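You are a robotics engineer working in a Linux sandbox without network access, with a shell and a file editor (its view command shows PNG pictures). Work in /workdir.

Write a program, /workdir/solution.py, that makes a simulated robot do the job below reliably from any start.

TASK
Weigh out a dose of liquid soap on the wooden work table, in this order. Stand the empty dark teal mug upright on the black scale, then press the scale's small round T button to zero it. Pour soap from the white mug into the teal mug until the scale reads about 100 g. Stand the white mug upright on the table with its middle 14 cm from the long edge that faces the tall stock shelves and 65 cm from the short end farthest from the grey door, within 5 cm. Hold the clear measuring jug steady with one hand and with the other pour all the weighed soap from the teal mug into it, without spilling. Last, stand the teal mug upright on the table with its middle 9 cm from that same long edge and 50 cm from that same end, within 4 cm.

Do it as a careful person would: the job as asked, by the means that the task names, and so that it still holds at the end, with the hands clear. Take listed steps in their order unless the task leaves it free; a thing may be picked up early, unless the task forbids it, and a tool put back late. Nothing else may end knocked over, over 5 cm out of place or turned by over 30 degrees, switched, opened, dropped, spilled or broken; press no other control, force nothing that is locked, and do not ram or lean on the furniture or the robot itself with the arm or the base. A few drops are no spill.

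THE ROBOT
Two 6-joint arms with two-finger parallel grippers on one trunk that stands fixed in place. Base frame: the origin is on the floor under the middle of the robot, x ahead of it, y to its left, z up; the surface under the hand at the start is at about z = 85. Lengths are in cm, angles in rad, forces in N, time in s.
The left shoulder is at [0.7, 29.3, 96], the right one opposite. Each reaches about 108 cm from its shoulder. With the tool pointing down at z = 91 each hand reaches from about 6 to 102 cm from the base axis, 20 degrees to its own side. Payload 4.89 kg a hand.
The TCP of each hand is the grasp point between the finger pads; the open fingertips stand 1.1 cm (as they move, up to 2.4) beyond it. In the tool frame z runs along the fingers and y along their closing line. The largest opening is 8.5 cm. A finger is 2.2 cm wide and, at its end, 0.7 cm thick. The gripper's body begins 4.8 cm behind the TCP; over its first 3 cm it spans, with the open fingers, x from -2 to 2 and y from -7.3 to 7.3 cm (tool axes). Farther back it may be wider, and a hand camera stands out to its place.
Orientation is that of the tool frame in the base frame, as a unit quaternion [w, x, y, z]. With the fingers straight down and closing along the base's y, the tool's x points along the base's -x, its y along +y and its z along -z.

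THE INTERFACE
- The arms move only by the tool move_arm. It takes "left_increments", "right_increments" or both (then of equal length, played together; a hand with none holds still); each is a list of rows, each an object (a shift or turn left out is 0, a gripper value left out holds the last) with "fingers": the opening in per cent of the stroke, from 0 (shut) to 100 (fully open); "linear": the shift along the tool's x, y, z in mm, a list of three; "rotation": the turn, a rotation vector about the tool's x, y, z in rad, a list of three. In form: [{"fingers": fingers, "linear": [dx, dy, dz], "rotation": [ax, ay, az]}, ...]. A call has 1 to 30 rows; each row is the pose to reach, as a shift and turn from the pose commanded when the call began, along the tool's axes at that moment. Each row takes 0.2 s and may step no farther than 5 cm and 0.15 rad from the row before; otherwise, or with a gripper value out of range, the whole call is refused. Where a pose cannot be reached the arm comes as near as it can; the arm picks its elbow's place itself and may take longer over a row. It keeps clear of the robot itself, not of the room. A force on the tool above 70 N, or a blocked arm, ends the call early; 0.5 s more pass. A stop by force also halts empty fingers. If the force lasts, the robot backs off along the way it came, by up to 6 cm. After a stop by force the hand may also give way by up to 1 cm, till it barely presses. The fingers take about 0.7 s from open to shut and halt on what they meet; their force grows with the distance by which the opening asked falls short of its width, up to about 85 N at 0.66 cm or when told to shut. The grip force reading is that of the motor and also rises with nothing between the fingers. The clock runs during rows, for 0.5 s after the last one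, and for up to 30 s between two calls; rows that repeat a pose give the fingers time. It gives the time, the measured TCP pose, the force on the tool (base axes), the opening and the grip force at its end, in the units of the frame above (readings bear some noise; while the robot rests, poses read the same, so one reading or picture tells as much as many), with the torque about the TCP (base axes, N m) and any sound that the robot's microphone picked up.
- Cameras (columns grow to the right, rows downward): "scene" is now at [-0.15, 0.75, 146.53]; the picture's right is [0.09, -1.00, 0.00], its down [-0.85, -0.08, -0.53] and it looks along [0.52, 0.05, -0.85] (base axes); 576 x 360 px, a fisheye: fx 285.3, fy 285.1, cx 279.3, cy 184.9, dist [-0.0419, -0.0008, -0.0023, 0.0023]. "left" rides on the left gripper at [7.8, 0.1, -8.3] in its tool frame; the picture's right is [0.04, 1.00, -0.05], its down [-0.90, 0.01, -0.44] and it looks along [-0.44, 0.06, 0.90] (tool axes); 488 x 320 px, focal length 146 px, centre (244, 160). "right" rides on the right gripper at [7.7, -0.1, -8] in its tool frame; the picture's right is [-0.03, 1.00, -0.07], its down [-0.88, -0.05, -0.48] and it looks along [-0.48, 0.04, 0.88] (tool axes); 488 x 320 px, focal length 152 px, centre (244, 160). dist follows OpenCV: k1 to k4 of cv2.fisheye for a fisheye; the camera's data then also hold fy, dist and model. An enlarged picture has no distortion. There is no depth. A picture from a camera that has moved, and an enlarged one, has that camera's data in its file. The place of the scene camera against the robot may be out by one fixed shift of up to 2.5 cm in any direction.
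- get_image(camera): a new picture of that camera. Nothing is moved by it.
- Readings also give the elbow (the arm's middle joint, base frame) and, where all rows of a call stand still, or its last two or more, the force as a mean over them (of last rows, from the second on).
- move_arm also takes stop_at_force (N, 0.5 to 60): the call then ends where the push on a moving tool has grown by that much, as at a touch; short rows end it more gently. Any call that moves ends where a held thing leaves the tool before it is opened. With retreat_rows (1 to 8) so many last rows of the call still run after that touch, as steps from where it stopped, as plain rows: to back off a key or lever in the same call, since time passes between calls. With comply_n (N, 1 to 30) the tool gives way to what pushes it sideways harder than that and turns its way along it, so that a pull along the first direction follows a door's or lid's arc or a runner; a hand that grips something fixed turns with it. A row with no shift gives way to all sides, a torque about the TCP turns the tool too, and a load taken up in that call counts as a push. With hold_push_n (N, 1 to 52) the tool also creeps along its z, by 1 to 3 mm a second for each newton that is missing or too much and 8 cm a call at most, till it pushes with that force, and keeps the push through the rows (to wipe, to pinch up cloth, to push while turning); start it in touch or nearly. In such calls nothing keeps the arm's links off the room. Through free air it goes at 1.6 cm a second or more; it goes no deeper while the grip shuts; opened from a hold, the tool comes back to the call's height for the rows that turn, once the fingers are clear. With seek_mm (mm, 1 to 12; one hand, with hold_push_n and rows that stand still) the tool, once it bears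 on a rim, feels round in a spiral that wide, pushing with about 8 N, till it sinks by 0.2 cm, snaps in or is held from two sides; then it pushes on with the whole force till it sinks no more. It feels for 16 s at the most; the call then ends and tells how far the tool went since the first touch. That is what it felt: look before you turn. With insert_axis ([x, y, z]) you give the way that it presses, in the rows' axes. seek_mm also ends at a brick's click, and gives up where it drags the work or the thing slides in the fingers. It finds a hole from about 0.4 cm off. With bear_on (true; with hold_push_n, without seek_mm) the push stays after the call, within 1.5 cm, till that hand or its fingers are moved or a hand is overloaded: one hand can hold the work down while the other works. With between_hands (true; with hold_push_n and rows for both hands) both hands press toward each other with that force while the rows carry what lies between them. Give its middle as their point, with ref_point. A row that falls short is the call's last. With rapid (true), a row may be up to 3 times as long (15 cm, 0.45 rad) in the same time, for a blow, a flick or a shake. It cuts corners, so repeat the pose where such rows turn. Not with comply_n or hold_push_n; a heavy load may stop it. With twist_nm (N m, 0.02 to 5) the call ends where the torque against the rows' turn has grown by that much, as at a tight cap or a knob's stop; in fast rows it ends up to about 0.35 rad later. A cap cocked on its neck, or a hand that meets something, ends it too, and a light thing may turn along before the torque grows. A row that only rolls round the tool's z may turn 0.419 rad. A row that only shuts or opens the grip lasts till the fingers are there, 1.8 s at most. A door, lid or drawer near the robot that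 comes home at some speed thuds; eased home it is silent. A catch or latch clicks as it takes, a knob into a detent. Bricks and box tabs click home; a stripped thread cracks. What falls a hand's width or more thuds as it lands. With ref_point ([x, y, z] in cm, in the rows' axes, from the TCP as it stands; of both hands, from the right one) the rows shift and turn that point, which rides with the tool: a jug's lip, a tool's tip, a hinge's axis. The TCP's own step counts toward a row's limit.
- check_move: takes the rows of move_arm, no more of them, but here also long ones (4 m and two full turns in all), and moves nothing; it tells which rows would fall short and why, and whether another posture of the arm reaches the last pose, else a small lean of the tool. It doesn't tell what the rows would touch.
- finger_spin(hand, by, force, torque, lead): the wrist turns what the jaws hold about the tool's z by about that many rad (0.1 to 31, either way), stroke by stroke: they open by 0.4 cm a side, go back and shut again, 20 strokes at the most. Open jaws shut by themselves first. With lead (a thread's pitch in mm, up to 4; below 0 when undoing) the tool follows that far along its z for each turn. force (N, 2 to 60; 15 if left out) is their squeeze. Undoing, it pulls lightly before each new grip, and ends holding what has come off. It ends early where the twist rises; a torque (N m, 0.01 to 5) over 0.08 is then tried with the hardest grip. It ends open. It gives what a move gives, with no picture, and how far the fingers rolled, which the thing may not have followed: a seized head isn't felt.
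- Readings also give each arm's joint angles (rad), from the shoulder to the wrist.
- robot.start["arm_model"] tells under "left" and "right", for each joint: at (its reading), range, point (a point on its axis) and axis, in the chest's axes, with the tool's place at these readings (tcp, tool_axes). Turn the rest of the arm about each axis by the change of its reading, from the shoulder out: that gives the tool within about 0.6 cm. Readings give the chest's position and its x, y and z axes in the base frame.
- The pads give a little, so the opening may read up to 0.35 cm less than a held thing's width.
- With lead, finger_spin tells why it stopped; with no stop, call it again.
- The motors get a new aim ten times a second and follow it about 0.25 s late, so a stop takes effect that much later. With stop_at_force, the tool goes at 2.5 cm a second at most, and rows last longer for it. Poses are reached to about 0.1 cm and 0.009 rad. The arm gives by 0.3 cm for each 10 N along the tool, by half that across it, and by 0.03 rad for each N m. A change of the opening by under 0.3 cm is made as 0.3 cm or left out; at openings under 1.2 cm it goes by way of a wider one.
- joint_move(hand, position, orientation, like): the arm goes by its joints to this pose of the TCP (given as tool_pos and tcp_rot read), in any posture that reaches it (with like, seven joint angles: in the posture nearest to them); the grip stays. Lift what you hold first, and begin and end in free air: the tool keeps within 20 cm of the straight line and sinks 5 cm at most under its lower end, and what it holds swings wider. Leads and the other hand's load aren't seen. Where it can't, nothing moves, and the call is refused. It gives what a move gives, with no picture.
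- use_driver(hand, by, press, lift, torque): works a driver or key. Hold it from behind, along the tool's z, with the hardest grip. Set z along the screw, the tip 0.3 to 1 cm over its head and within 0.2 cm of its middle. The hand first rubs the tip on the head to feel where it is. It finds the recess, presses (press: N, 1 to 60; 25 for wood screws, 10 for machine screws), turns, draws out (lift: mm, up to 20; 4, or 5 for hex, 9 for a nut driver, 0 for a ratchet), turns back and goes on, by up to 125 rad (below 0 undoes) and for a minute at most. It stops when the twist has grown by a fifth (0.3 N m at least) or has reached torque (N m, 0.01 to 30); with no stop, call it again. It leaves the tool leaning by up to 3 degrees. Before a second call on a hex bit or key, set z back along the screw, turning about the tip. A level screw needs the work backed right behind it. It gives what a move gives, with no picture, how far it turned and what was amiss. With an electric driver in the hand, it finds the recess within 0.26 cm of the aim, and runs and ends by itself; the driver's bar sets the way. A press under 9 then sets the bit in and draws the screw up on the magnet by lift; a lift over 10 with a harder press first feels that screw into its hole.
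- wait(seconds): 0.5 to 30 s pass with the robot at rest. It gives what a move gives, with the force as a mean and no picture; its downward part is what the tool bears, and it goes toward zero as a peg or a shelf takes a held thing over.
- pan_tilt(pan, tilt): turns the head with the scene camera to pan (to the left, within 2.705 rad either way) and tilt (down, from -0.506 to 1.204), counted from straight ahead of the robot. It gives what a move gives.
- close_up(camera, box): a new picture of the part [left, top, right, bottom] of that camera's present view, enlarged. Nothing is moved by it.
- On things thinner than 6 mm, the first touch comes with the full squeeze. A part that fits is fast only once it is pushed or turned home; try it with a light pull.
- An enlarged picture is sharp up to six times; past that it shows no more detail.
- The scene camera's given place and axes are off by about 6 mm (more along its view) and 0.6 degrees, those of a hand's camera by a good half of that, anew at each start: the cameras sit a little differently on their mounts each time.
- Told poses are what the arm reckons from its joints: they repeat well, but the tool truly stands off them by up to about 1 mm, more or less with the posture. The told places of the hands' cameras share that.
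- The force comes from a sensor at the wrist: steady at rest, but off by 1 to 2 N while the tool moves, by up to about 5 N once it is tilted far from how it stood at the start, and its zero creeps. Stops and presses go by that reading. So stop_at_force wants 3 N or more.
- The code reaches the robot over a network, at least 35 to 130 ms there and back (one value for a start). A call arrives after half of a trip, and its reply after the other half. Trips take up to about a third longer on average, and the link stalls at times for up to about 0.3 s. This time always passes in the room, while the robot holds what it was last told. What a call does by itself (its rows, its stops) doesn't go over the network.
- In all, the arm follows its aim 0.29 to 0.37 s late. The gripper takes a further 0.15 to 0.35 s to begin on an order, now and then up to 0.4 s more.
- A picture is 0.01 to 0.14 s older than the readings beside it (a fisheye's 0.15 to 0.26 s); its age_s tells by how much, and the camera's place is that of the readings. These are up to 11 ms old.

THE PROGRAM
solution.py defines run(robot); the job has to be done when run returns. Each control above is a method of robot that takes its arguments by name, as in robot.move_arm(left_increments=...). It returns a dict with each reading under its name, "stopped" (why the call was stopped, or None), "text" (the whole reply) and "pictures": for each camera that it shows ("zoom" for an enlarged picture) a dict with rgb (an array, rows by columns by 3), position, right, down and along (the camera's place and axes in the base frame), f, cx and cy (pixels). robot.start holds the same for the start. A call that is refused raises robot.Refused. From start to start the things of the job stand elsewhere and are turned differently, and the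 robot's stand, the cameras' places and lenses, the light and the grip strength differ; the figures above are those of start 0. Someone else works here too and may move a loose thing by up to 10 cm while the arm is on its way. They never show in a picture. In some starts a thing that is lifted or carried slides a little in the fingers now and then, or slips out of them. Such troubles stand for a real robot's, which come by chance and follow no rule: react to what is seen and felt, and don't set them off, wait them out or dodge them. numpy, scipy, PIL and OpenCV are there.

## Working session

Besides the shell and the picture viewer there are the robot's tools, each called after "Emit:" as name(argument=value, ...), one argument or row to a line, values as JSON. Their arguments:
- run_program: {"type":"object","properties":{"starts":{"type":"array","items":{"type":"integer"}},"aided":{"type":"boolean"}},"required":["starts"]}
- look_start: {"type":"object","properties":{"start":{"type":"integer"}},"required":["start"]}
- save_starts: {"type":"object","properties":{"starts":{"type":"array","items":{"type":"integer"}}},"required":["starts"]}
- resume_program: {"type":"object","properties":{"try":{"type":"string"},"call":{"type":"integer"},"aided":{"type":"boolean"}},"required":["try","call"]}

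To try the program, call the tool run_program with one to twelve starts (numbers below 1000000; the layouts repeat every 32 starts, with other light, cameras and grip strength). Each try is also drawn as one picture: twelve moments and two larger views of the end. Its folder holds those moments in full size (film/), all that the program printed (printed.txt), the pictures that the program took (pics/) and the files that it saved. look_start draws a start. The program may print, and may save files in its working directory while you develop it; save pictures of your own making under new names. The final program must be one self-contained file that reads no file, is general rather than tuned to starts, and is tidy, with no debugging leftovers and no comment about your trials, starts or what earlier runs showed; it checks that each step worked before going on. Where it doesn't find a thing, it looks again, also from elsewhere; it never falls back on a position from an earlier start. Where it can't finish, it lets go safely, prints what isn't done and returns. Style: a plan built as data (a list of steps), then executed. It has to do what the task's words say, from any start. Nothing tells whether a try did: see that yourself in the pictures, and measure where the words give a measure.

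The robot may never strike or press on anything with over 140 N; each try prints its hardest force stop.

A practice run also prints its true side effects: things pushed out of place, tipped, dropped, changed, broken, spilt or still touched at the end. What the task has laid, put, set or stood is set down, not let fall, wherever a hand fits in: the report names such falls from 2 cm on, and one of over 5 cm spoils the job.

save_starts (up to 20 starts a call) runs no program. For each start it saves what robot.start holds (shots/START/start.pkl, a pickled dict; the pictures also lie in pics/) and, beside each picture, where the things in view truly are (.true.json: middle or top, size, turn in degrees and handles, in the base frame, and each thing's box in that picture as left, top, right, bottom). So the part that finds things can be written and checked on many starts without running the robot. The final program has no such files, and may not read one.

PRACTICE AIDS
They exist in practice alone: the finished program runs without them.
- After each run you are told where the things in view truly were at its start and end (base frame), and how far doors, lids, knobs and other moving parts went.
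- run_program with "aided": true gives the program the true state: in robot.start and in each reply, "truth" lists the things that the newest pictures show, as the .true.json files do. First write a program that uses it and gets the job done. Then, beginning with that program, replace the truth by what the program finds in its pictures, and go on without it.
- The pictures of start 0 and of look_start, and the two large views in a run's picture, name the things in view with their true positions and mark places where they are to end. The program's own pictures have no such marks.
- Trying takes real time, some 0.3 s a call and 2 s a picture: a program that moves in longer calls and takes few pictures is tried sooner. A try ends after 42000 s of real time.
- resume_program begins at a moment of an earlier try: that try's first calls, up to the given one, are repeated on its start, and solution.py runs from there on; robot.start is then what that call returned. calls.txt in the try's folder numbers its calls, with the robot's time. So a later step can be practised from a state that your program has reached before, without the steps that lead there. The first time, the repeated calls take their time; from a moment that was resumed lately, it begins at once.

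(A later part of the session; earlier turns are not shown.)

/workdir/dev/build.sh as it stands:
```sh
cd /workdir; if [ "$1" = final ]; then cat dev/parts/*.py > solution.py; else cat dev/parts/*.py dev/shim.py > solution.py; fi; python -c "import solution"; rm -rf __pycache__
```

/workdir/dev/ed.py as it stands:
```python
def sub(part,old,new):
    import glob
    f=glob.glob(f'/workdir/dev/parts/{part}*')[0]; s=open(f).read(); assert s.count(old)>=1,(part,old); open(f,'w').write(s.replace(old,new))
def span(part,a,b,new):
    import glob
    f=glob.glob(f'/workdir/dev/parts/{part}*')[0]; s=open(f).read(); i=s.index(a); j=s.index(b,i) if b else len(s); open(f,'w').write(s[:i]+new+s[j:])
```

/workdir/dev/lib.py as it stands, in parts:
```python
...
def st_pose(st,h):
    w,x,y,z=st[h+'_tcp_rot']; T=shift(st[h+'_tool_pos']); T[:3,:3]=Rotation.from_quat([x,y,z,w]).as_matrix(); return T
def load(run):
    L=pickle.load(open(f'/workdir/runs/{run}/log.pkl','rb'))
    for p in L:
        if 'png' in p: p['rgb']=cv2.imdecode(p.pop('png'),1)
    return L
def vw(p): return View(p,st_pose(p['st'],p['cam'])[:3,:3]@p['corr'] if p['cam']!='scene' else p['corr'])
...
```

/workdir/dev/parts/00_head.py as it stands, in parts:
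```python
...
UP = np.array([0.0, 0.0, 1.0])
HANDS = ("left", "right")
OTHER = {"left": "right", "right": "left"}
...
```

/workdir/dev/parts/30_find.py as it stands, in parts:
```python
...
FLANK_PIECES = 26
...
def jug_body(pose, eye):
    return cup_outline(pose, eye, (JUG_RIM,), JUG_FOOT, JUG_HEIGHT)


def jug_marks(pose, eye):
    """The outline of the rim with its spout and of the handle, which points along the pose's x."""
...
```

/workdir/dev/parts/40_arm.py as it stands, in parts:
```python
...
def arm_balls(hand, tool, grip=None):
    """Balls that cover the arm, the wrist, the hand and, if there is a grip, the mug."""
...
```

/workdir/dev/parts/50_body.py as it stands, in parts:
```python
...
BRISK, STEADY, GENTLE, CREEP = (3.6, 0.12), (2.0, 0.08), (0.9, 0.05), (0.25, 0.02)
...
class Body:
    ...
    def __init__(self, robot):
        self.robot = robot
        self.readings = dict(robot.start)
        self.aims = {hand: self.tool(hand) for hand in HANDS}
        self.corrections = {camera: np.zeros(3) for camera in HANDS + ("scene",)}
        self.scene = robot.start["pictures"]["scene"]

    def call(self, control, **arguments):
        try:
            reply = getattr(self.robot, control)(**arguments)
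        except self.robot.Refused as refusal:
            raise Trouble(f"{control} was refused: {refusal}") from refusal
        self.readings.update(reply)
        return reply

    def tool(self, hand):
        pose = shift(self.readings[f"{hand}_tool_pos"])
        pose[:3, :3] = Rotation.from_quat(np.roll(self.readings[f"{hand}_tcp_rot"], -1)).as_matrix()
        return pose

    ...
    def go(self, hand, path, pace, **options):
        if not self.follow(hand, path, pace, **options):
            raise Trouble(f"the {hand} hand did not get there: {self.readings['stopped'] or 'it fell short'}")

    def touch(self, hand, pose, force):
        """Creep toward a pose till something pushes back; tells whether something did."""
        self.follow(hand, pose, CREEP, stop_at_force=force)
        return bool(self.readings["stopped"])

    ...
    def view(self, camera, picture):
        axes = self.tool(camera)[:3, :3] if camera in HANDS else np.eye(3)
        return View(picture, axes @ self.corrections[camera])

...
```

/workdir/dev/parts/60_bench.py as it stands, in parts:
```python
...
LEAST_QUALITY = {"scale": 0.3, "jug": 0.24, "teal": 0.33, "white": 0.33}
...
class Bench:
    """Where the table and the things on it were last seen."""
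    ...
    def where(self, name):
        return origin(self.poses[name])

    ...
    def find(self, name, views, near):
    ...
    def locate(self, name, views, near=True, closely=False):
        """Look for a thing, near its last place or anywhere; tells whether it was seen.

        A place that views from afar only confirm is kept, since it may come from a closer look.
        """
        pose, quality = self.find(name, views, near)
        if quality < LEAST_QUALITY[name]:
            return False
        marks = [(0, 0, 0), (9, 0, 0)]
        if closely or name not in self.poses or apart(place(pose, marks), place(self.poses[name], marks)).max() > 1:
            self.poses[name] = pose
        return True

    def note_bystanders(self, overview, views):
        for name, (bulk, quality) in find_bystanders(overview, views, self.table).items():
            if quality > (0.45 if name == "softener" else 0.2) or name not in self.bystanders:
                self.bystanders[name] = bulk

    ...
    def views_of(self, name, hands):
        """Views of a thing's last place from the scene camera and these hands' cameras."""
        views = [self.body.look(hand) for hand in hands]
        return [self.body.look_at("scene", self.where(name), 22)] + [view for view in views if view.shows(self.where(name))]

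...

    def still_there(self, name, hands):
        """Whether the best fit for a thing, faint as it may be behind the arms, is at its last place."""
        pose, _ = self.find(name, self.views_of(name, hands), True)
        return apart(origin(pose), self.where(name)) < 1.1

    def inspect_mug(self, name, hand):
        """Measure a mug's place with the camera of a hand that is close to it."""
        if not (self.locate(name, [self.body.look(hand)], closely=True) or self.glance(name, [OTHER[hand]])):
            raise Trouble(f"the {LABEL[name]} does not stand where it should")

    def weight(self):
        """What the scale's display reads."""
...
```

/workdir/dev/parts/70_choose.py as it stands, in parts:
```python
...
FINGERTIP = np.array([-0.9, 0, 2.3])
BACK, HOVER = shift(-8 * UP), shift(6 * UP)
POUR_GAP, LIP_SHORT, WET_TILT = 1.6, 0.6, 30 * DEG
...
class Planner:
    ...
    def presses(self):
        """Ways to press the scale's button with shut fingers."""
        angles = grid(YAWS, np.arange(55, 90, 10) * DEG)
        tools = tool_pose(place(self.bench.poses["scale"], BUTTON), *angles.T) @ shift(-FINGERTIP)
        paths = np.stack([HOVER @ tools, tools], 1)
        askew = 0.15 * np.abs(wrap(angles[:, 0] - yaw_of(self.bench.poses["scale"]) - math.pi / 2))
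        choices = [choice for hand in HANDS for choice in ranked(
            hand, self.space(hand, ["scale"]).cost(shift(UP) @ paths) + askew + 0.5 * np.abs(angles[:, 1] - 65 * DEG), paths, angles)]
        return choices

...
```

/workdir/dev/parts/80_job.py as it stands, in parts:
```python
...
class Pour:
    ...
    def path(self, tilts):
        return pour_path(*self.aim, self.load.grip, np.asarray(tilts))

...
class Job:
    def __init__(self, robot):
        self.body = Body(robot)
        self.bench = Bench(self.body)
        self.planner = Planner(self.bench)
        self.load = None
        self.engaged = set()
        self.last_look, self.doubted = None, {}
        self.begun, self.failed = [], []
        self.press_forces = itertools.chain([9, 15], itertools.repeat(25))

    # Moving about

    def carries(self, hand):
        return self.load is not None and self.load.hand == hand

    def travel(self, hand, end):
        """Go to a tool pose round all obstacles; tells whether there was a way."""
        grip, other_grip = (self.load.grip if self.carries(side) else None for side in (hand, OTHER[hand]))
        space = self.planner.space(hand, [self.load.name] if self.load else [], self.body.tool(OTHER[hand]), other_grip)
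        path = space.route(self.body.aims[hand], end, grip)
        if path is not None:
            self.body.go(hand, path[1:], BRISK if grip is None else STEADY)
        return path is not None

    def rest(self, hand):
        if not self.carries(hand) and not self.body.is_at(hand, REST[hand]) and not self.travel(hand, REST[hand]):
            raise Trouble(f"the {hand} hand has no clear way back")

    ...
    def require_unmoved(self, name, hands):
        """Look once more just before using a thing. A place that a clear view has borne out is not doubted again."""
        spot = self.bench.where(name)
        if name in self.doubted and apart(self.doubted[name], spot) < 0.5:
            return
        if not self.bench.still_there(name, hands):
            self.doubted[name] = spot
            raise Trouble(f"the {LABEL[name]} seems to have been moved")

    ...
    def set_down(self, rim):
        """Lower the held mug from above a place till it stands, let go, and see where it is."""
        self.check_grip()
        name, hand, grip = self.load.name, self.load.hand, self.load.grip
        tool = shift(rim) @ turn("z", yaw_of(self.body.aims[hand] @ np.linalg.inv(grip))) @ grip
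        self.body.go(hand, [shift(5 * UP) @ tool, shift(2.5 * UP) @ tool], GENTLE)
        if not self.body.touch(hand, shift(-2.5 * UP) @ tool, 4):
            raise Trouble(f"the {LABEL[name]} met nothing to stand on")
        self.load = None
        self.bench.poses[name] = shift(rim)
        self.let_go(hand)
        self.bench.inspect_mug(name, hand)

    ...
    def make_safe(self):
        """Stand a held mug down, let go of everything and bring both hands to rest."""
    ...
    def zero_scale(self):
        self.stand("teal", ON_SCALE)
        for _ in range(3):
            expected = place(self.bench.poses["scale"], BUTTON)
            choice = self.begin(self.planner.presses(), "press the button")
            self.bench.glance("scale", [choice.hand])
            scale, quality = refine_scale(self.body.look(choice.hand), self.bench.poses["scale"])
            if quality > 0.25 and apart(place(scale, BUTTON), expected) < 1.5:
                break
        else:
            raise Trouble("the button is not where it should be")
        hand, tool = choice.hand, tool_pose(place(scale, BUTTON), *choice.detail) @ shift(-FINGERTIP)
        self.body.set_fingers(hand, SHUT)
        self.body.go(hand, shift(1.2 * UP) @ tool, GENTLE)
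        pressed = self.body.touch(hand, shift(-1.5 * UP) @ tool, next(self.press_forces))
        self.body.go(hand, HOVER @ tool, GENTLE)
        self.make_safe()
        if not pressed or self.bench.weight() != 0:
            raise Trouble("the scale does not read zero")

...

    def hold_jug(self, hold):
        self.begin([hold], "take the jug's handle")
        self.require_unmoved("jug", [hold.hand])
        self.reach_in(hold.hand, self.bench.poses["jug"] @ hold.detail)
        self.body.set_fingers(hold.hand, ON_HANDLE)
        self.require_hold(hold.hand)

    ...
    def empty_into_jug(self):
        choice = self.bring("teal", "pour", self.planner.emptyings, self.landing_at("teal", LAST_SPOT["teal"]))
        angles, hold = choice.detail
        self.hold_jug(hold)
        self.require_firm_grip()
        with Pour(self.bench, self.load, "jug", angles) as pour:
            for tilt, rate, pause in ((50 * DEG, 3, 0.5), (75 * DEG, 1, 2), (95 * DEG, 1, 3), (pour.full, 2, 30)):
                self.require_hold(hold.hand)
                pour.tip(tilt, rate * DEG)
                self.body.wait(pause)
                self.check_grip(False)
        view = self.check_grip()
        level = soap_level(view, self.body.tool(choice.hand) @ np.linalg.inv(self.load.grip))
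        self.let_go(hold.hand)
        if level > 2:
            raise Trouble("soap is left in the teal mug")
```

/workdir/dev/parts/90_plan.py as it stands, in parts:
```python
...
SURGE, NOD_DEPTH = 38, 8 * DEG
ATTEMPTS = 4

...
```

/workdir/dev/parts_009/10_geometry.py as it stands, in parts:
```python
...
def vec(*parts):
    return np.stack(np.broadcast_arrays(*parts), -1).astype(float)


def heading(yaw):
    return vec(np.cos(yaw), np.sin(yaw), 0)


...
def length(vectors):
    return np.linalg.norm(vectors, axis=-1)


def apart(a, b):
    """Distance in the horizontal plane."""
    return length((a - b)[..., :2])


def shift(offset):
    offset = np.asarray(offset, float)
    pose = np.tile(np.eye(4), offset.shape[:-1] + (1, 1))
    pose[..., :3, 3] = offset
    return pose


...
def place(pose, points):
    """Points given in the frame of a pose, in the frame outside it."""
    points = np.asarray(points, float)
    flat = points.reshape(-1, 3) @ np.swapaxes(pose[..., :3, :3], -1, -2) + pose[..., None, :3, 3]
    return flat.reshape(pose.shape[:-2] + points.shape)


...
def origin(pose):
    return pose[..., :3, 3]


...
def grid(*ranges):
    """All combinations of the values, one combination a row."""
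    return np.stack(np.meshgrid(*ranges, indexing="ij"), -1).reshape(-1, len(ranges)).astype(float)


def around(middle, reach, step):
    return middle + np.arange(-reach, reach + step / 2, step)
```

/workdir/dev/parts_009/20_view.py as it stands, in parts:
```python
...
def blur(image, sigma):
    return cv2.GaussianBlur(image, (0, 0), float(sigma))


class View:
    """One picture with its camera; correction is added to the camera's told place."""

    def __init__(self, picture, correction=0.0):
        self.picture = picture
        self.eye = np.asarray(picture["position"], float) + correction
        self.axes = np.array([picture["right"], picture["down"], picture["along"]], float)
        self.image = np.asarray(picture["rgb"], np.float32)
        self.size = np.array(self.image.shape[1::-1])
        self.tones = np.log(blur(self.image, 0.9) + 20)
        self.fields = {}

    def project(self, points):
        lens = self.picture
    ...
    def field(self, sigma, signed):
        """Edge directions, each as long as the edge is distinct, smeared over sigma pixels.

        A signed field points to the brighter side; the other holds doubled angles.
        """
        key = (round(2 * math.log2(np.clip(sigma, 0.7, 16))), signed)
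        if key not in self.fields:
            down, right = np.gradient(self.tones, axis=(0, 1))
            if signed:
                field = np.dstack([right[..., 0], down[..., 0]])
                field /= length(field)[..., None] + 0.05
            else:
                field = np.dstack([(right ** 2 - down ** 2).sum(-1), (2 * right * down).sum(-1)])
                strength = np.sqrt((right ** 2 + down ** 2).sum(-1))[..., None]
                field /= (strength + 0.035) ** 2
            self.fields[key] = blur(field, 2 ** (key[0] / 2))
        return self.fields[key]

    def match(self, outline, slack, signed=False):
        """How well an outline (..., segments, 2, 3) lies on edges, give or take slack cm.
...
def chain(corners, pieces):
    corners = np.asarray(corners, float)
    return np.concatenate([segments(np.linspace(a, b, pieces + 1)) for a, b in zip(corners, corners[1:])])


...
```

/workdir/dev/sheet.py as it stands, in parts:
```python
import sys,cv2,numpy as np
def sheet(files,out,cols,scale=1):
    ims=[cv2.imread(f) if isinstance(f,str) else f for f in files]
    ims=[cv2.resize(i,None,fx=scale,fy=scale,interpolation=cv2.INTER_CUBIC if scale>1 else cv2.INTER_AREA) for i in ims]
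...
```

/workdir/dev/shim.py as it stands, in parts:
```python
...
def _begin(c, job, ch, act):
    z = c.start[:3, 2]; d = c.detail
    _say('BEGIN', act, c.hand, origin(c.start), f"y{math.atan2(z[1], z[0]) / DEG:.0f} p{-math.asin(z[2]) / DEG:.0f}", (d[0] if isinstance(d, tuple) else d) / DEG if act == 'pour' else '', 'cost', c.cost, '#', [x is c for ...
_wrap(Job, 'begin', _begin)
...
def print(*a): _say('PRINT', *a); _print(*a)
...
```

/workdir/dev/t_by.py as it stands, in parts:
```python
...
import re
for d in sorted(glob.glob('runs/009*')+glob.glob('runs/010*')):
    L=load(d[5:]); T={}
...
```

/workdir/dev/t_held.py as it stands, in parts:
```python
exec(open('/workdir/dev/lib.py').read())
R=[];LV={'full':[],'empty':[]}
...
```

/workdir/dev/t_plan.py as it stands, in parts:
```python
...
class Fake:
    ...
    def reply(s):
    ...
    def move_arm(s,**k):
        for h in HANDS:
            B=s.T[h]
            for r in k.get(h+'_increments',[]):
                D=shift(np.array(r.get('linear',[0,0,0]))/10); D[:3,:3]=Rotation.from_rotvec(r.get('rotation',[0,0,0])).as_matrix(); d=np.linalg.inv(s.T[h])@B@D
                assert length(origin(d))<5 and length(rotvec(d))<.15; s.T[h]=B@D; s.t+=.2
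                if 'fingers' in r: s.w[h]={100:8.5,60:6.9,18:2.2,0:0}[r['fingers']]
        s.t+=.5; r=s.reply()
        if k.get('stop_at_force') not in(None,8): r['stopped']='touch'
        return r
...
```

```bash
cd /workdir && python - <<'E'
import sys; sys.path.insert(0,'dev')
from ed import *
if 'def without' not in open('dev/parts/20_view.py').read():
    sub('20','''        self.fields = {}

''','''        self.mask = np.ones(self.image.shape[:2], np.float32)
        self.fields = {}

    def without(self, balls):
        """This view, blind to the edges of the things that these balls (x, y, z, radius) cover."""
        for *centre, radius in balls[(balls[:, :3] - self.eye) @ self.axes[2] > 3 * balls[:, 3]]:
            hull = cv2.convexHull(self.project(centre + (radius + 0.5) * SPHERE).astype(np.int32))
            cv2.fillConvexPoly(self.mask, hull, 0)
        return self

''')
    sub('20','blur(field, 2 ** (key[0] / 2))','blur(field * self.mask[..., None], 2 ** (key[0] / 2))')
    sub('20','class View:','''SPHERE = np.array([corner / length(corner) for corner in grid(*[[-1, 0, 1]] * 3) if corner.any()])


class View:''')
E
cat > dev/t_still.py <<'E'
exec(open('/workdir/dev/lib.py').read())
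rng=np.random.default_rng(0)
def exact(views,pose):
    sc=lambda p,slack: np.mean([v.match(jug_marks(pose@shift(vec(p[...,0],p[...,1],0)),v.eye),slack)+0.4*v.match(jug_body(pose@shift(vec(p[...,0],p[...,1],0)),v.eye)[...,:FLANK_PIECES,:,:],slack) for v in views],0)/1.4
    return sc(grid(around(0,.9,.15),around(0,.9,.15)),0.12).max()
for d in sorted(glob.glob('runs/009*')+glob.glob('runs/01[02]*'))[int(sys.argv[1])::2]:
    L=load(d[5:])
    I=[i for i,p in enumerate(L[:-2]) if (('hold_jug' in p['tag']) or 'still_there' in p['tag']) and L[i-1]['tag'][-8:]!=p['tag'][-8:] and L[i+2]['tag'][-8:]!=p['tag'][-8:] or 'hold_jug' in p['tag']]
    if not I: continue
    P=L[I[0]:I[0]+2]; st=P[0]['st']; holder=[p['cam'] for p in P if p['cam']!='scene'][0]
    balls=np.concatenate(arm_balls(holder,st_pose(st,holder))+arm_balls(OTHER[holder],st_pose(st,OTHER[holder]),P[0]['grip']))
    b=Bench(None); b.table=P[0]['table']; b.poses=dict(P[0]['poses']); prior=b.poses['jug']; out=[]
    for views in ([vw(p) for p in P],[vw(p).without(balls) for p in P]):
        pose,q=b.find('jug',views,True)
        wrong=max(exact(views,shift(r*heading(a))@prior) for r in (3,5,8) for a in range(6))
        out.append(np.array([apart(origin(pose),origin(prior)),q,exact(views,prior),wrong]))
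    print(d[5:],*out,flush=True)
E
export OMP_NUM_THREADS=1; python dev/t_still.py 0 > /tmp/a.txt & python dev/t_still.py 1 > /tmp/b.txt; wait; sort /tmp/a.txt /tmp/b.txt; for f in runs/01[02]_start*/log.txt; do grep -A3 "fingers .* 0 0.0" $f | grep -E "STOP|read" | sed -E "s/.*row ([0-9]+).*touch (\{[^}]*\}).*/r\1\2/; s/.*read (-?[0-9]+).*/=\1/" | tr -d '\n'; echo -n ' '; done
```

```text
009_start0 [0.06 0.38 0.36 0.17] [0.06 0.38 0.36 0.17]
009_start10 [0.12 0.18 0.15 0.06] [0.15 0.17 0.14 0.06]
009_start2 [0.17 0.35 0.34 0.11] [0.17 0.35 0.34 0.11]
009_start3 [0.09 0.25 0.25 0.11] [0.09 0.26 0.25 0.11]
009_start4 [0.05 0.24 0.26 0.07] [0.06 0.24 0.25 0.07]
009_start5 [0.09 0.31 0.31 0.1 ] [0.1  0.31 0.31 0.1 ]
009_start6 [0.09 0.24 0.24 0.06] [0.09 0.24 0.24 0.06]
009_start7 [0.08 0.29 0.28 0.12] [0.12 0.29 0.28 0.12]
009_start8 [0.23 0.2  0.19 0.08] [0.31 0.2  0.2  0.09]
009_start9 [0.09 0.36 0.36 0.12] [0.07 0.34 0.34 0.12]
010_start10 [0.18 0.16 0.15 0.06] [0.22 0.15 0.14 0.05]
010_start11 [0.03 0.29 0.28 0.1 ] [0.03 0.29 0.29 0.09]
010_start13 [0.14 0.26 0.25 0.16] [0.13 0.27 0.26 0.14]
010_start14 [0.1  0.28 0.28 0.11] [0.09 0.28 0.28 0.11]
010_start15 [0.13 0.37 0.37 0.09] [0.13 0.37 0.37 0.09]
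010_start32 [0.16 0.24 0.23 0.14] [0.16 0.24 0.23 0.14]
010_start33 [0.59 0.21 0.2  0.12] [0.67 0.17 0.16 0.1 ]
010_start34 [0.17 0.34 0.33 0.16] [0.17 0.34 0.33 0.16]
010_start35 [0.14 0.3  0.29 0.13] [0.14 0.31 0.3  0.12]
010_start8 [0.32 0.2  0.19 0.08] [0.3  0.21 0.2  0.09]
012_start12 [0.12 0.33 0.33 0.1 ] [0.13 0.31 0.31 0.1 ]
012_start13 [0.07 0.28 0.28 0.16] [0.01 0.29 0.28 0.14]
012_start36 [0.04 0.22 0.21 0.08] [0.08 0.22 0.21 0.08]
012_start37 [0.18 0.22 0.18 0.09] [0.3  0.2  0.18 0.09]
012_start38 [0.12 0.25 0.24 0.18] [0.12 0.25 0.25 0.18]
012_start39 [8.74 0.31 0.2  0.18] [0.08 0.22 0.21 0.17]
012_start40 [0.11 0.27 0.27 0.12] [0.03 0.26 0.27 0.11]
012_start41 [0.63 0.28 0.27 0.2 ] [0.62 0.24 0.23 0.08]
012_start42 [2.94 0.14 0.13 0.1 ] [0.32 0.12 0.1  0.06]
012_start43 [4.62 0.23 0.2  0.14] [0.11 0.21 0.19 0.09]
r10{'heard': 'click'}=0 r9{'heard': 'click'}=0 r10{'heard': 'click'}=0 r10{'heard': 'click'}=0 r10{'heard': 'click'}=0 r9{'heard': 'click'}=0 r10{}=45r12{'heard': 'click'}=0 r9{'heard': 'click'}=0 r9{'heard': 'click'}=0 r9{'heard': 'click'}=0 r9{'heard': 'click'}=0 r10{'heard': 'click'}=0 r9{'heard': 'click'}=0 r11{'heard': 'click'}=0 r10{'heard': 'click'}=0 r10{'heard': 'click'}=0 r10{'heard': 'click'}=0 r8{}=45r10{'heard': 'click'}=0 r9{'heard': 'click'}=0 r10{'heard': 'click'}=0 r10{'heard': 'click'}=0 r9{'heard': 'click'}=0 
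```

```bash
cd /workdir && python - <<'E'
import sys; sys.path.insert(0,'dev')
from ed import *
if 'own_balls' not in open('dev/parts/80_job.py').read():
    span('60','    def still_there(','    def inspect_mug','''    def still_there(self, name, hands, own_balls):
        """Whether the best fit for a thing, faint as it may be behind the arms, is at its last place."""
        pose, _ = self.find(name, [view.without(own_balls) for view in self.views_of(name, hands)], True)
        return apart(origin(pose), self.where(name)) < 1.2

''')
    span('60','''        pose, quality = self.find(name, views, near)''','''    def note_bystanders''','''        pose, quality = self.find(name, views, near)
        marks = [(0, 0, 0), (9, 0, 0)]
        confirmed = name in self.poses and apart(place(pose, marks), place(self.poses[name], marks)).max() < 1
        if quality < LEAST_QUALITY[name] * (0.75 if confirmed else 1):
            return False
        if closely or not confirmed:
            self.poses[name] = pose
        return True

''')
    sub('80','self.bench.still_there(name, hands)','self.bench.still_there(name, hands, self.own_balls())')
    sub('80','''    def carries(self, hand):
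        return self.load is not None and self.load.hand == hand
''','''    def grip_of(self, hand):
        return self.load.grip if self.load and self.load.hand == hand else None

    def own_balls(self):
        return np.concatenate([part for hand in HANDS for part in arm_balls(hand, self.body.tool(hand), self.grip_of(hand))])
''')
    sub('80','''        grip, other_grip = (self.load.grip if self.carries(side) else None for side in (hand, OTHER[hand]))
        space = self.planner.space(hand, [self.load.name] if self.load else [], self.body.tool(OTHER[hand]), other_grip)
''','''        grip, other = self.grip_of(hand), OTHER[hand]
        space = self.planner.space(hand, [self.load.name] if self.load else [], self.body.tool(other), self.grip_of(other))
''')
    sub('80','if not self.carries(hand) and not','if self.grip_of(hand) is None and not')
    sub('80','''        self.press_forces = itertools.chain([9, 15], itertools.repeat(25))
''','')
    sub('80','''        self.body.go(hand, shift(1.2 * UP) @ tool, GENTLE)
        pressed = self.body.touch(hand, shift(-1.5 * UP) @ tool, next(self.press_forces))
        self.body.go(hand, HOVER @ tool, GENTLE)
        self.make_safe()
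        if not pressed or self.bench.weight() != 0:
''','''        for force in PRESS_FORCES:
            self.body.go(hand, shift(1.2 * UP) @ tool, GENTLE)
            self.body.touch(hand, shift(-2 * UP) @ tool, force)
            if self.body.heard:
                break
        self.body.go(hand, OVER_BUTTON @ tool, GENTLE)
        self.make_safe()
        if self.bench.weight() != 0:
''')
    sub('90','ATTEMPTS = 4','PRESS_FORCES = (10, 18, 32)\nATTEMPTS = 4')
    sub('50','''        self.readings.update(reply)
''','''        self.readings.update(reply)
        self.heard = reply.get("heard")
''')
    sub('50','''        self.readings = dict(robot.start)
''','''        self.readings, self.heard = dict(robot.start), None
''')
    sub('70','BACK, HOVER = shift(-8 * UP), shift(6 * UP)','BACK, HOVER, OVER_BUTTON = shift(-8 * UP), shift(5 * UP), shift(6 * UP)')
    sub('70','paths = np.stack([HOVER @ tools, tools], 1)','paths = np.stack([OVER_BUTTON @ tools, tools], 1)')
    sub('80','[shift(5 * UP) @ tool, shift(2.5 * UP) @ tool]','[shift(4 * UP) @ tool, shift(2 * UP) @ tool]')
    sub('80','if level > 2:','if level > 2.5:')
E
sed -i "s/, '#', \[x is c for x in ch\].index(True))/, 'best', min(x.cost for x in ch))/" dev/shim.py; bash dev/build.sh; sed -i "s/r\['stopped'\]='touch'/r.update(stopped='touch',heard='click')/" dev/t_plan.py; python dev/t_plan.py '[0]' v
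```

```text
0 True puts 0 cpu 9 maxc 1.4 grip:l y-90 p45 c0.2#58 | stand:l y-135 p45 c0.0 | press:l y-105 p65 c0.5 | grip:r y-26 p65 c0.8#46 | pour:r y90 p65 tw0 c0.3 | stand:r y45 p65 c0.2 | grip:l y-131 p25 c1.4 | pour:l y-164 p25 tw-44 c0.8 | take:r y5 p72 c0.1 | stand:l y-105 p25 c0.2
```

Emit:
run_program(
  starts=[44,45,46,47,64,65,66,67,68,69,70,71],
  aided=true,
)

```text
start 44: the program ran to its end; ended at 416 s after 227 calls; force stops 0; side effects: none; picture: runs/013_start44/film.png
truly, at the start (base frame, cm): tooth mug middle [72.4, -3.9, 90.7], turned 148.0 degrees; table scale pan top [56.3, -6.6, 87.6], turned 178.0 degrees; tooth mug middle [98.7, -15.5, 90.7], turned 18.0 degrees; work table top [118.8, -10.6, 85.8], turned 175.0 degrees; measuring jug middle [37.3, 2.5, 93.0], turned 1.0 degrees; nail brush middle [37.1, -15.4, 87.6], turned -135.0 degrees
truly, at the end (base frame, cm): tooth mug middle [74.2, -2.0, 90.7], turned 137.0 degrees; table scale pan top [56.3, -6.6, 87.6], turned 178.0 degrees; tooth mug middle [89.0, -8.2, 90.7], turned -7.0 degrees; work table top [118.8, -10.6, 85.8], turned 175.0 degrees; measuring jug middle [37.3, 2.5, 93.0], turned 1.0 degrees; water softener tap middle [71.2, -45.8, 109.3], turned to 0.0 degrees (shut 0.0, open 90.0); water softener middle [68.0, -48.6, 102.5], turned 130.0 degrees; guest shampoo flip top middle [65.1, -30.8, 94.1], turned to -0.0 degrees (shut 0.0, open 150.0); bath thermometer middle [30.3, -34.1, 86.4], turned -133.0 degrees
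truly, parts that move: water softener tap turns from 0 (shut) to 90 (open) degrees: 0 at the start, 0 to 0 on the way, 0 at the end; guest shampoo flip top turns from 0 (shut) to 150 (open) degrees: -0 at the start, -0 to -0 on the way, -0 at the end; table scale tare button slides from 0 (shut) to 2 (open) mm: -0 at the start, -0 to 0.9 on the way, -0 at the end; soap press lever turns from 100 (shut) to 0 (open) degrees: 100 at the start, 100 to 100 on the way, 100 at the end; plasters drawer slides from 0 (shut) to 272 (open) mm: 0 at the start, 0 to 0 on the way, 0 at the end; cloths drawer slides from 0 (shut) to 272 (open) mm: 0 at the start, 0 to 0 on the way, 0 at the end
The job is done.

start 45: the program ran to its end; ended at 466 s after 261 calls; force stops 0; side effects: none; picture: runs/013_start45/film.png
truly, at the start (base frame, cm): tooth mug middle [92.1, 0.8, 90.9], turned -126.0 degrees; table scale pan top [66.6, -0.7, 87.8], turned 174.0 degrees; tooth mug middle [97.2, -18.8, 90.9], turned -12.0 degrees; work table top [129.1, -5.4, 86.0], turned 174.0 degrees; measuring jug middle [46.1, 7.3, 93.2], turned 7.0 degrees; nail brush middle [44.1, -6.1, 87.7], turned 168.0 degrees; bath thermometer middle [39.4, -31.1, 86.6], turned 156.0 degrees; water softener tap middle [78.6, -36.1, 109.5], turned to 0.0 degrees (shut 0.0, open 90.0); blue cleaning cloth middle [60.1, -18.0, 86.1], its own corners [[68.7, -11.5, 86.1], [54.1, -9.6, 86.1], [51.8, -24.1, 86.1], [66.4, -26.1, 86.1]], 100% lying open
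truly, at the end (base frame, cm): tooth mug middle [84.4, 4.2, 90.9], turned -147.0 degrees; table scale pan top [66.6, -0.7, 87.8], turned 174.0 degrees; tooth mug middle [99.2, -2.6, 90.9], turned 29.0 degrees; work table top [129.1, -5.4, 86.0], turned 174.0 degrees; measuring jug middle [46.1, 7.2, 93.2], turned 5.0 degrees; water softener tap middle [78.6, -36.1, 109.5], turned to 0.0 degrees (shut 0.0, open 90.0); bath thermometer middle [39.4, -31.1, 86.6], turned 156.0 degrees
truly, parts that move: water softener tap turns from 0 (shut) to 90 (open) degrees: 0 at the start, 0 to 0 on the way, 0 at the end; guest shampoo flip top turns from 0 (shut) to 150 (open) degrees: -0 at the start, -0 to -0 on the way, -0 at the end; table scale tare button slides from 0 (shut) to 2 (open) mm: -0 at the start, -0 to 1.9 on the way, -0 at the end; cloths drawer slides from 0 (shut) to 272 (open) mm: 0 at the start, 0 to 0 on the way, 0 at the end; plasters drawer slides from 0 (shut) to 272 (open) mm: 0 at the start, 0 to 0 on the way, 0 at the end
The job is done.

start 46: the program ran to its end; ended at 395 s after 231 calls; force stops 0; side effects: none; picture: runs/013_start46/film.png
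truly, at the start (base frame, cm): tooth mug middle [89.9, 20.9, 89.4], turned 54.0 degrees; table scale pan top [65.8, 10.9, 86.3], turned 178.0 degrees; tooth mug middle [94.2, -4.1, 89.4], turned -137.0 degrees; work table top [127.9, 13.6, 84.5], turned -178.0 degrees; measuring jug middle [42.8, 7.7, 91.7], turned -21.0 degrees; nail brush middle [40.0, -2.1, 86.2], turned 172.0 degrees; table scale middle [65.9, 12.7, 85.4], turned 178.0 degrees
truly, at the end (base frame, cm): tooth mug middle [82.7, 16.8, 89.4], turned 23.0 degrees; table scale pan top [65.8, 10.9, 86.3], turned 178.0 degrees; tooth mug middle [97.8, 12.5, 89.4], turned -125.0 degrees; work table top [127.9, 13.6, 84.5], turned -178.0 degrees; measuring jug middle [42.8, 7.8, 91.7], turned -21.0 degrees
truly, parts that move: water softener tap turns from 0 (shut) to 90 (open) degrees: 0 at the start, 0 to 0 on the way, 0 at the end; table scale tare button slides from 0 (shut) to 2 (open) mm: -0 at the start, -0 to 1.6 on the way, -0 at the end; cloths drawer slides from 0 (shut) to 272 (open) mm: 0 at the start, 0 to 0 on the way, 0 at the end; plasters drawer slides from 0 (shut) to 272 (open) mm: 0 at the start, 0 to 0 on the way, 0 at the end; guest shampoo flip top turns from 0 (shut) to 150 (open) degrees: -0 at the start, -0 to -0 on the way, -0 at the end
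The job is done.

start 47: the program ran to its end; ended at 437 s after 250 calls; force stops 0; side effects: none; picture: runs/013_start47/film.png
truly, at the start (base frame, cm): tooth mug middle [86.7, 16.0, 89.9], turned -98.0 degrees; table scale pan top [65.8, 8.5, 86.8], turned 173.0 degrees; tooth mug middle [95.9, -6.1, 89.9], turned -42.0 degrees; work table top [128.1, 7.0, 85.0], turned 179.0 degrees; measuring jug middle [44.1, 12.9, 92.3], turned 15.0 degrees; nail brush middle [45.9, -2.3, 86.9], turned -169.0 degrees; bath thermometer middle [38.6, -14.4, 85.6], turned -161.0 degrees
truly, at the end (base frame, cm): tooth mug middle [83.1, 13.0, 89.9], turned -78.0 degrees; table scale pan top [65.8, 8.5, 86.8], turned 173.0 degrees; tooth mug middle [97.9, 7.9, 89.9], turned -38.0 degrees; work table top [128.1, 7.0, 85.0], turned 179.0 degrees; measuring jug middle [44.2, 12.9, 92.3], turned 14.0 degrees; water softener tap middle [80.2, -30.3, 108.5], turned to 0.0 degrees (shut 0.0, open 90.0)
truly, parts that move: water softener tap turns from 0 (shut) to 90 (open) degrees: 0 at the start, 0 to 0 on the way, 0 at the end; guest shampoo flip top turns from 0 (shut) to 150 (open) degrees: -0 at the start, -0 to -0 on the way, -0 at the end; table scale tare button slides from 0 (shut) to 2 (open) mm: -0 at the start, -0 to 1.3 on the way, -0 at the end; cloths drawer slides from 0 (shut) to 272 (open) mm: 0 at the start, 0 to 0 on the way, 0 at the end; plasters drawer slides from 0 (shut) to 272 (open) mm: 0 at the start, 0 to 0 on the way, 0 at the end
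The job is done.

start 64: the program ran to its end; ended at 416 s after 238 calls; force stops 0; side effects: none; picture: runs/013_start64/film.png
truly, at the start (base frame, cm): tooth mug middle [85.9, 6.0, 89.9], turned 46.0 degrees; table scale pan top [66.1, -1.6, 86.8], turned 173.0 degrees; tooth mug middle [100.9, -11.9, 89.9], turned -68.0 degrees; work table top [128.6, -4.7, 85.0], turned 176.0 degrees; measuring jug middle [44.5, 1.5, 92.2], turned -70.0 degrees; nail brush middle [39.3, -9.3, 86.6], turned 122.0 degrees
truly, at the end (base frame, cm): tooth mug middle [84.0, 4.1, 89.9], turned 65.0 degrees; table scale pan top [66.1, -1.6, 86.8], turned 173.0 degrees; tooth mug middle [98.6, -2.0, 89.9], turned -15.0 degrees; work table top [128.6, -4.7, 85.0], turned 176.0 degrees; measuring jug middle [44.5, 1.5, 92.2], turned -70.0 degrees
truly, parts that move: water softener tap turns from 0 (shut) to 90 (open) degrees: 0 at the start, 0 to 0 on the way, 0 at the end; guest shampoo flip top turns from 0 (shut) to 150 (open) degrees: -0 at the start, -0 to -0 on the way, -0 at the end; table scale tare button slides from 0 (shut) to 2 (open) mm: -0 at the start, -0 to 0.7 on the way, -0 at the end; plasters drawer slides from 0 (shut) to 272 (open) mm: 0 at the start, 0 to 0 on the way, 0 at the end; cloths drawer slides from 0 (shut) to 272 (open) mm: 0 at the start, 0 to 0 on the way, 0 at the end
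The job is done.

start 65: the program ran to its end; ended at 450 s after 251 calls; force stops 0; side effects: jug was pushed out of place; picture: runs/013_start65/film.png
truly, at the start (base frame, cm): tooth mug middle [80.2, 11.1, 88.9], turned -169.0 degrees; table scale pan top [60.6, 14.1, 85.8], turned -180.0 degrees; tooth mug middle [91.5, 5.0, 88.9], turned -97.0 degrees; work table top [123.8, 20.7, 84.0], turned -175.0 degrees; measuring jug middle [41.4, 13.1, 91.3], turned 85.0 degrees; table scale middle [60.6, 15.9, 84.9], turned -180.0 degrees; nail brush middle [38.7, -1.2, 85.8], turned -158.0 degrees
truly, at the end (base frame, cm): tooth mug middle [78.8, 21.1, 88.9], turned 81.0 degrees; table scale pan top [60.6, 14.1, 85.8], turned -180.0 degrees; tooth mug middle [94.0, 17.9, 88.9], turned -66.0 degrees; work table top [123.8, 20.7, 84.0], turned -175.0 degrees; measuring jug middle [36.2, 18.0, 91.3], turned 41.0 degrees
truly, parts that move: water softener tap turns from 0 (shut) to 90 (open) degrees: 0 at the start, 0 to 0 on the way, 0 at the end; table scale tare button slides from 0 (shut) to 2 (open) mm: -0 at the start, -0 to 1 on the way, -0 at the end; guest shampoo flip top turns from 0 (shut) to 150 (open) degrees: -0 at the start, -0 to -0 on the way, -0 at the end; plasters drawer slides from 0 (shut) to 272 (open) mm: 0 at the start, 0 to 0 on the way, 0 at the end; cloths drawer slides from 0 (shut) to 272 (open) mm: 0 at the start, 0 to 0 on the way, 0 at the end
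Trouble while trying to hold the jug and pour the soap into it: the measuring jug seems to have been moved.
The job is done.

start 66: the program ran to its end; ended at 410 s after 233 calls; force stops 0; side effects: none; picture: runs/013_start66/film.png
truly, at the start (base frame, cm): tooth mug middle [81.1, 21.0, 90.3], turned 131.0 degrees; table scale pan top [60.8, 11.5, 87.1], turned -177.0 degrees; tooth mug middle [87.2, -11.4, 90.3], turned -175.0 degrees; work table top [123.4, 18.6, 85.3], turned -174.0 degrees; measuring jug middle [41.2, 6.6, 92.6], turned 12.0 degrees; nail brush middle [43.1, -4.1, 87.0], turned -158.0 degrees; bath thermometer middle [43.0, -19.2, 85.9], turned 165.0 degrees; blue cleaning cloth middle [58.4, -7.7, 85.4], its own corners [[65.5, 0.4, 85.4], [50.8, -0.7, 85.4], [51.5, -15.4, 85.4], [66.2, -14.4, 85.4]], 100% lying open; water softener tap middle [80.4, -24.0, 108.8], turned to 0.0 degrees (shut 0.0, open 90.0); guest shampoo flip top middle [74.3, -8.7, 92.8], turned to -0.0 degrees (shut 0.0, open 150.0); guest shampoo bottle middle [74.3, -8.9, 88.8], turned -179.0 degrees
truly, at the end (base frame, cm): tooth mug middle [78.2, 19.0, 90.3], turned 117.0 degrees; table scale pan top [60.8, 11.5, 87.1], turned -177.0 degrees; tooth mug middle [93.3, 15.7, 90.3], turned -156.0 degrees; work table top [123.4, 18.6, 85.3], turned -174.0 degrees; measuring jug middle [41.3, 6.4, 92.6], turned 9.0 degrees
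truly, parts that move: water softener tap turns from 0 (shut) to 90 (open) degrees: 0 at the start, 0 to 0 on the way, 0 at the end; guest shampoo flip top turns from 0 (shut) to 150 (open) degrees: -0 at the start, -0 to -0 on the way, -0 at the end; table scale tare button slides from 0 (shut) to 2 (open) mm: -0 at the start, -0 to -0 on the way, -0 at the end; cloths drawer slides from 0 (shut) to 272 (open) mm: 0 at the start, 0 to 0 on the way, 0 at the end; plasters drawer slides from 0 (shut) to 272 (open) mm: 0 at the start, 0 to 0 on the way, 0 at the end
The job is done.

start 67: the program ran to its end; ended at 380 s after 233 calls; force stops 0; side effects: none; picture: runs/013_start67/film.png
truly, at the start (base frame, cm): tooth mug middle [79.3, -6.5, 89.2], turned -156.0 degrees; table scale pan top [61.7, 0.5, 86.1], turned 176.0 degrees; tooth mug middle [91.8, -15.3, 89.2], turned -9.0 degrees; work table top [123.0, 0.8, 84.3], turned 179.0 degrees; measuring jug middle [41.3, 0.6, 91.5], turned -4.0 degrees; nail brush middle [34.2, -14.7, 85.9], turned -176.0 degrees
truly, at the end (base frame, cm): tooth mug middle [78.5, 6.6, 89.2], turned -180.0 degrees; table scale pan top [61.7, 0.5, 86.1], turned 176.0 degrees; tooth mug middle [93.6, 1.7, 89.2], turned 1.0 degrees; work table top [123.0, 0.8, 84.3], turned 179.0 degrees; measuring jug middle [41.3, 0.6, 91.5], turned -4.0 degrees; water softener tap middle [76.1, -42.4, 107.8], turned to 0.0 degrees (shut 0.0, open 90.0); bath thermometer middle [34.4, -28.9, 84.9], turned -157.0 degrees
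truly, parts that move: water softener tap turns from 0 (shut) to 90 (open) degrees: 0 at the start, 0 to 0 on the way, 0 at the end; guest shampoo flip top turns from 0 (shut) to 150 (open) degrees: -0 at the start, -0 to -0 on the way, -0 at the end; table scale tare button slides from 0 (shut) to 2 (open) mm: -0 at the start, -0 to 0.8 on the way, -0 at the end; cloths drawer slides from 0 (shut) to 272 (open) mm: 0 at the start, 0 to 0 on the way, 0 at the end; plasters drawer slides from 0 (shut) to 272 (open) mm: 0 at the start, 0 to 0 on the way, 0 at the end
The job is done.

start 68: the program ran to its end; ended at 417 s after 235 calls; force stops 0; side effects: none; picture: runs/013_start68/film.png
truly, at the start (base frame, cm): tooth mug middle [85.5, 10.1, 90.1], turned -151.0 degrees; table scale pan top [57.4, -1.5, 87.0], turned 173.0 degrees; tooth mug middle [94.3, -23.4, 90.1], turned -13.0 degrees; work table top [120.8, -1.4, 85.2], turned 179.0 degrees; measuring jug middle [38.3, 2.8, 92.4], turned 147.0 degrees; nail brush middle [34.7, -17.2, 86.8], turned -137.0 degrees; table scale middle [57.7, 0.2, 86.1], turned 173.0 degrees; blue cleaning cloth middle [53.1, -19.7, 85.3], its own corners [[61.1, -12.5, 85.3], [46.4, -11.8, 85.3], [45.3, -26.4, 85.3], [60.0, -27.2, 85.3]], 100% lying open
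truly, at the end (base frame, cm): tooth mug middle [75.7, 4.7, 90.1], turned 20.0 degrees; table scale pan top [57.5, -1.5, 87.0], turned 173.0 degrees; tooth mug middle [90.7, -0.6, 90.1], turned 16.0 degrees; work table top [120.8, -1.4, 85.2], turned 179.0 degrees; measuring jug middle [38.3, 2.8, 92.4], turned 148.0 degrees; water softener tap middle [74.6, -33.2, 108.7], turned to 0.0 degrees (shut 0.0, open 90.0); bath thermometer middle [33.9, -32.9, 85.8], turned -156.0 degrees
truly, parts that move: water softener tap turns from 0 (shut) to 90 (open) degrees: 0 at the start, 0 to 0 on the way, 0 at the end; table scale tare button slides from 0 (shut) to 2 (open) mm: -0 at the start, -0 to 0.9 on the way, -0 at the end; guest shampoo flip top turns from 0 (shut) to 150 (open) degrees: -0 at the start, -0 to -0 on the way, -0 at the end; soap press lever turns from 100 (shut) to 0 (open) degrees: 100 at the start, 100 to 100 on the way, 100 at the end; cloths drawer slides from 0 (shut) to 272 (open) mm: 0 at the start, 0 to 0 on the way, 0 at the end; plasters drawer slides from 0 (shut) to 272 (open) mm: 0 at the start, 0 to 0 on the way, 0 at the end; battery tester test button slides from 0 (shut) to 3 (open) mm: -0 at the start, -0 to -0 on the way, -0 at the end
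The job is done.

start 69: the program ran to its end; ended at 388 s after 228 calls; force stops 0; side effects: none; picture: runs/013_start69/film.png
truly, at the start (base frame, cm): tooth mug middle [92.3, 16.5, 90.5], turned 87.0 degrees; table scale pan top [68.6, 10.1, 87.4], turned -172.0 degrees; tooth mug middle [97.4, -4.4, 90.5], turned 82.0 degrees; work table top [129.2, 15.9, 85.6], turned -176.0 degrees; measuring jug middle [47.2, 10.6, 92.9], turned 102.0 degrees; nail brush middle [48.3, -4.8, 87.2], turned 179.0 degrees; bath thermometer middle [50.5, -22.8, 86.2], turned 178.0 degrees; blue cleaning cloth middle [63.4, -8.3, 85.7], its own corners [[70.7, -0.5, 85.7], [56.0, -1.1, 85.7], [56.2, -15.8, 85.7], [71.0, -15.2, 85.7]], 100% lying open
truly, at the end (base frame, cm): tooth mug middle [84.0, 17.6, 90.5], turned 30.0 degrees; table scale pan top [68.6, 10.1, 87.4], turned -172.0 degrees; tooth mug middle [99.3, 14.3, 90.5], turned 90.0 degrees; work table top [129.2, 15.9, 85.6], turned -176.0 degrees; measuring jug middle [46.9, 10.6, 92.9], turned 106.0 degrees
truly, parts that move: water softener tap turns from 0 (shut) to 90 (open) degrees: 0 at the start, 0 to 0 on the way, 0 at the end; table scale tare button slides from 0 (shut) to 2 (open) mm: -0 at the start, -0 to 0.3 on the way, -0 at the end; cloths drawer slides from 0 (shut) to 272 (open) mm: 0 at the start, 0 to 0 on the way, 0 at the end; guest shampoo flip top turns from 0 (shut) to 150 (open) degrees: -0 at the start, -0 to -0 on the way, -0 at the end; plasters drawer slides from 0 (shut) to 272 (open) mm: 0 at the start, 0 to 0 on the way, 0 at the end
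The job is done.

start 70: the program ran to its end; ended at 384 s after 231 calls; force stops 0; side effects: none; picture: runs/013_start70/film.png
truly, at the start (base frame, cm): tooth mug middle [87.5, 10.3, 90.2], turned 148.0 degrees; table scale pan top [66.2, 2.8, 87.1], turned 179.0 degrees; tooth mug middle [89.2, -7.5, 90.2], turned -19.0 degrees; work table top [127.2, -2.5, 85.3], turned 175.0 degrees; measuring jug middle [43.1, 11.3, 92.5], turned -75.0 degrees; nail brush middle [41.2, -7.0, 86.9], turned -149.0 degrees
truly, at the end (base frame, cm): tooth mug middle [82.8, 6.1, 90.2], turned 175.0 degrees; table scale pan top [66.2, 2.8, 87.1], turned 179.0 degrees; tooth mug middle [97.2, -0.2, 90.2], turned 8.0 degrees; work table top [127.2, -2.5, 85.3], turned 175.0 degrees; measuring jug middle [43.0, 11.3, 92.5], turned -77.0 degrees; bath thermometer middle [41.2, -29.5, 85.9], turned 167.0 degrees; water softener tap middle [81.7, -33.2, 108.8], turned to 0.0 degrees (shut 0.0, open 90.0)
truly, parts that move: water softener tap turns from 0 (shut) to 90 (open) degrees: 0 at the start, 0 to 0 on the way, 0 at the end; guest shampoo flip top turns from 0 (shut) to 150 (open) degrees: -0 at the start, -0 to -0 on the way, -0 at the end; table scale tare button slides from 0 (shut) to 2 (open) mm: -0 at the start, -0 to 1.1 on the way, -0 at the end; cloths drawer slides from 0 (shut) to 272 (open) mm: 0 at the start, 0 to 0 on the way, 0 at the end; plasters drawer slides from 0 (shut) to 272 (open) mm: 0 at the start, 0 to 0 on the way, 0 at the end
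The job is done.

start 71: the program ran to its end; ended at 446 s after 268 calls; force stops 0; side effects: none; picture: runs/013_start71/film.png
truly, at the start (base frame, cm): tooth mug middle [89.8, 22.0, 90.2], turned 75.0 degrees; table scale pan top [64.6, 10.5, 87.0], turned -179.0 degrees; tooth mug middle [100.8, 1.9, 90.2], turned -169.0 degrees; work table top [127.8, 13.7, 85.2], turned -178.0 degrees; measuring jug middle [41.8, 15.0, 92.5], turned -84.0 degrees; nail brush middle [39.8, -0.3, 86.8], turned 178.0 degrees
truly, at the end (base frame, cm): tooth mug middle [82.6, 18.0, 90.2], turned 79.0 degrees; table scale pan top [64.6, 10.5, 87.0], turned -179.0 degrees; tooth mug middle [97.8, 13.4, 90.2], turned 180.0 degrees; work table top [127.8, 13.7, 85.2], turned -178.0 degrees; measuring jug middle [46.0, 12.6, 92.5], turned -94.0 degrees; bath thermometer middle [43.4, -24.0, 85.8], turned -169.0 degrees
truly, parts that move: water softener tap turns from 0 (shut) to 90 (open) degrees: 0 at the start, 0 to 0 on the way, 0 at the end; table scale tare button slides from 0 (shut) to 2 (open) mm: -0 at the start, -0 to 1.2 on the way, -0 at the end; cloths drawer slides from 0 (shut) to 272 (open) mm: 0 at the start, 0 to 0 on the way, 0 at the end; plasters drawer slides from 0 (shut) to 272 (open) mm: 0 at the start, 0 to 0 on the way, 0 at the end; guest shampoo flip top turns from 0 (shut) to 150 (open) degrees: -0 at the start, -0 to -0 on the way, -0 at the end
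Trouble while trying to hold the jug and pour the soap into it: the measuring jug seems to have been moved.
The job is done.
```

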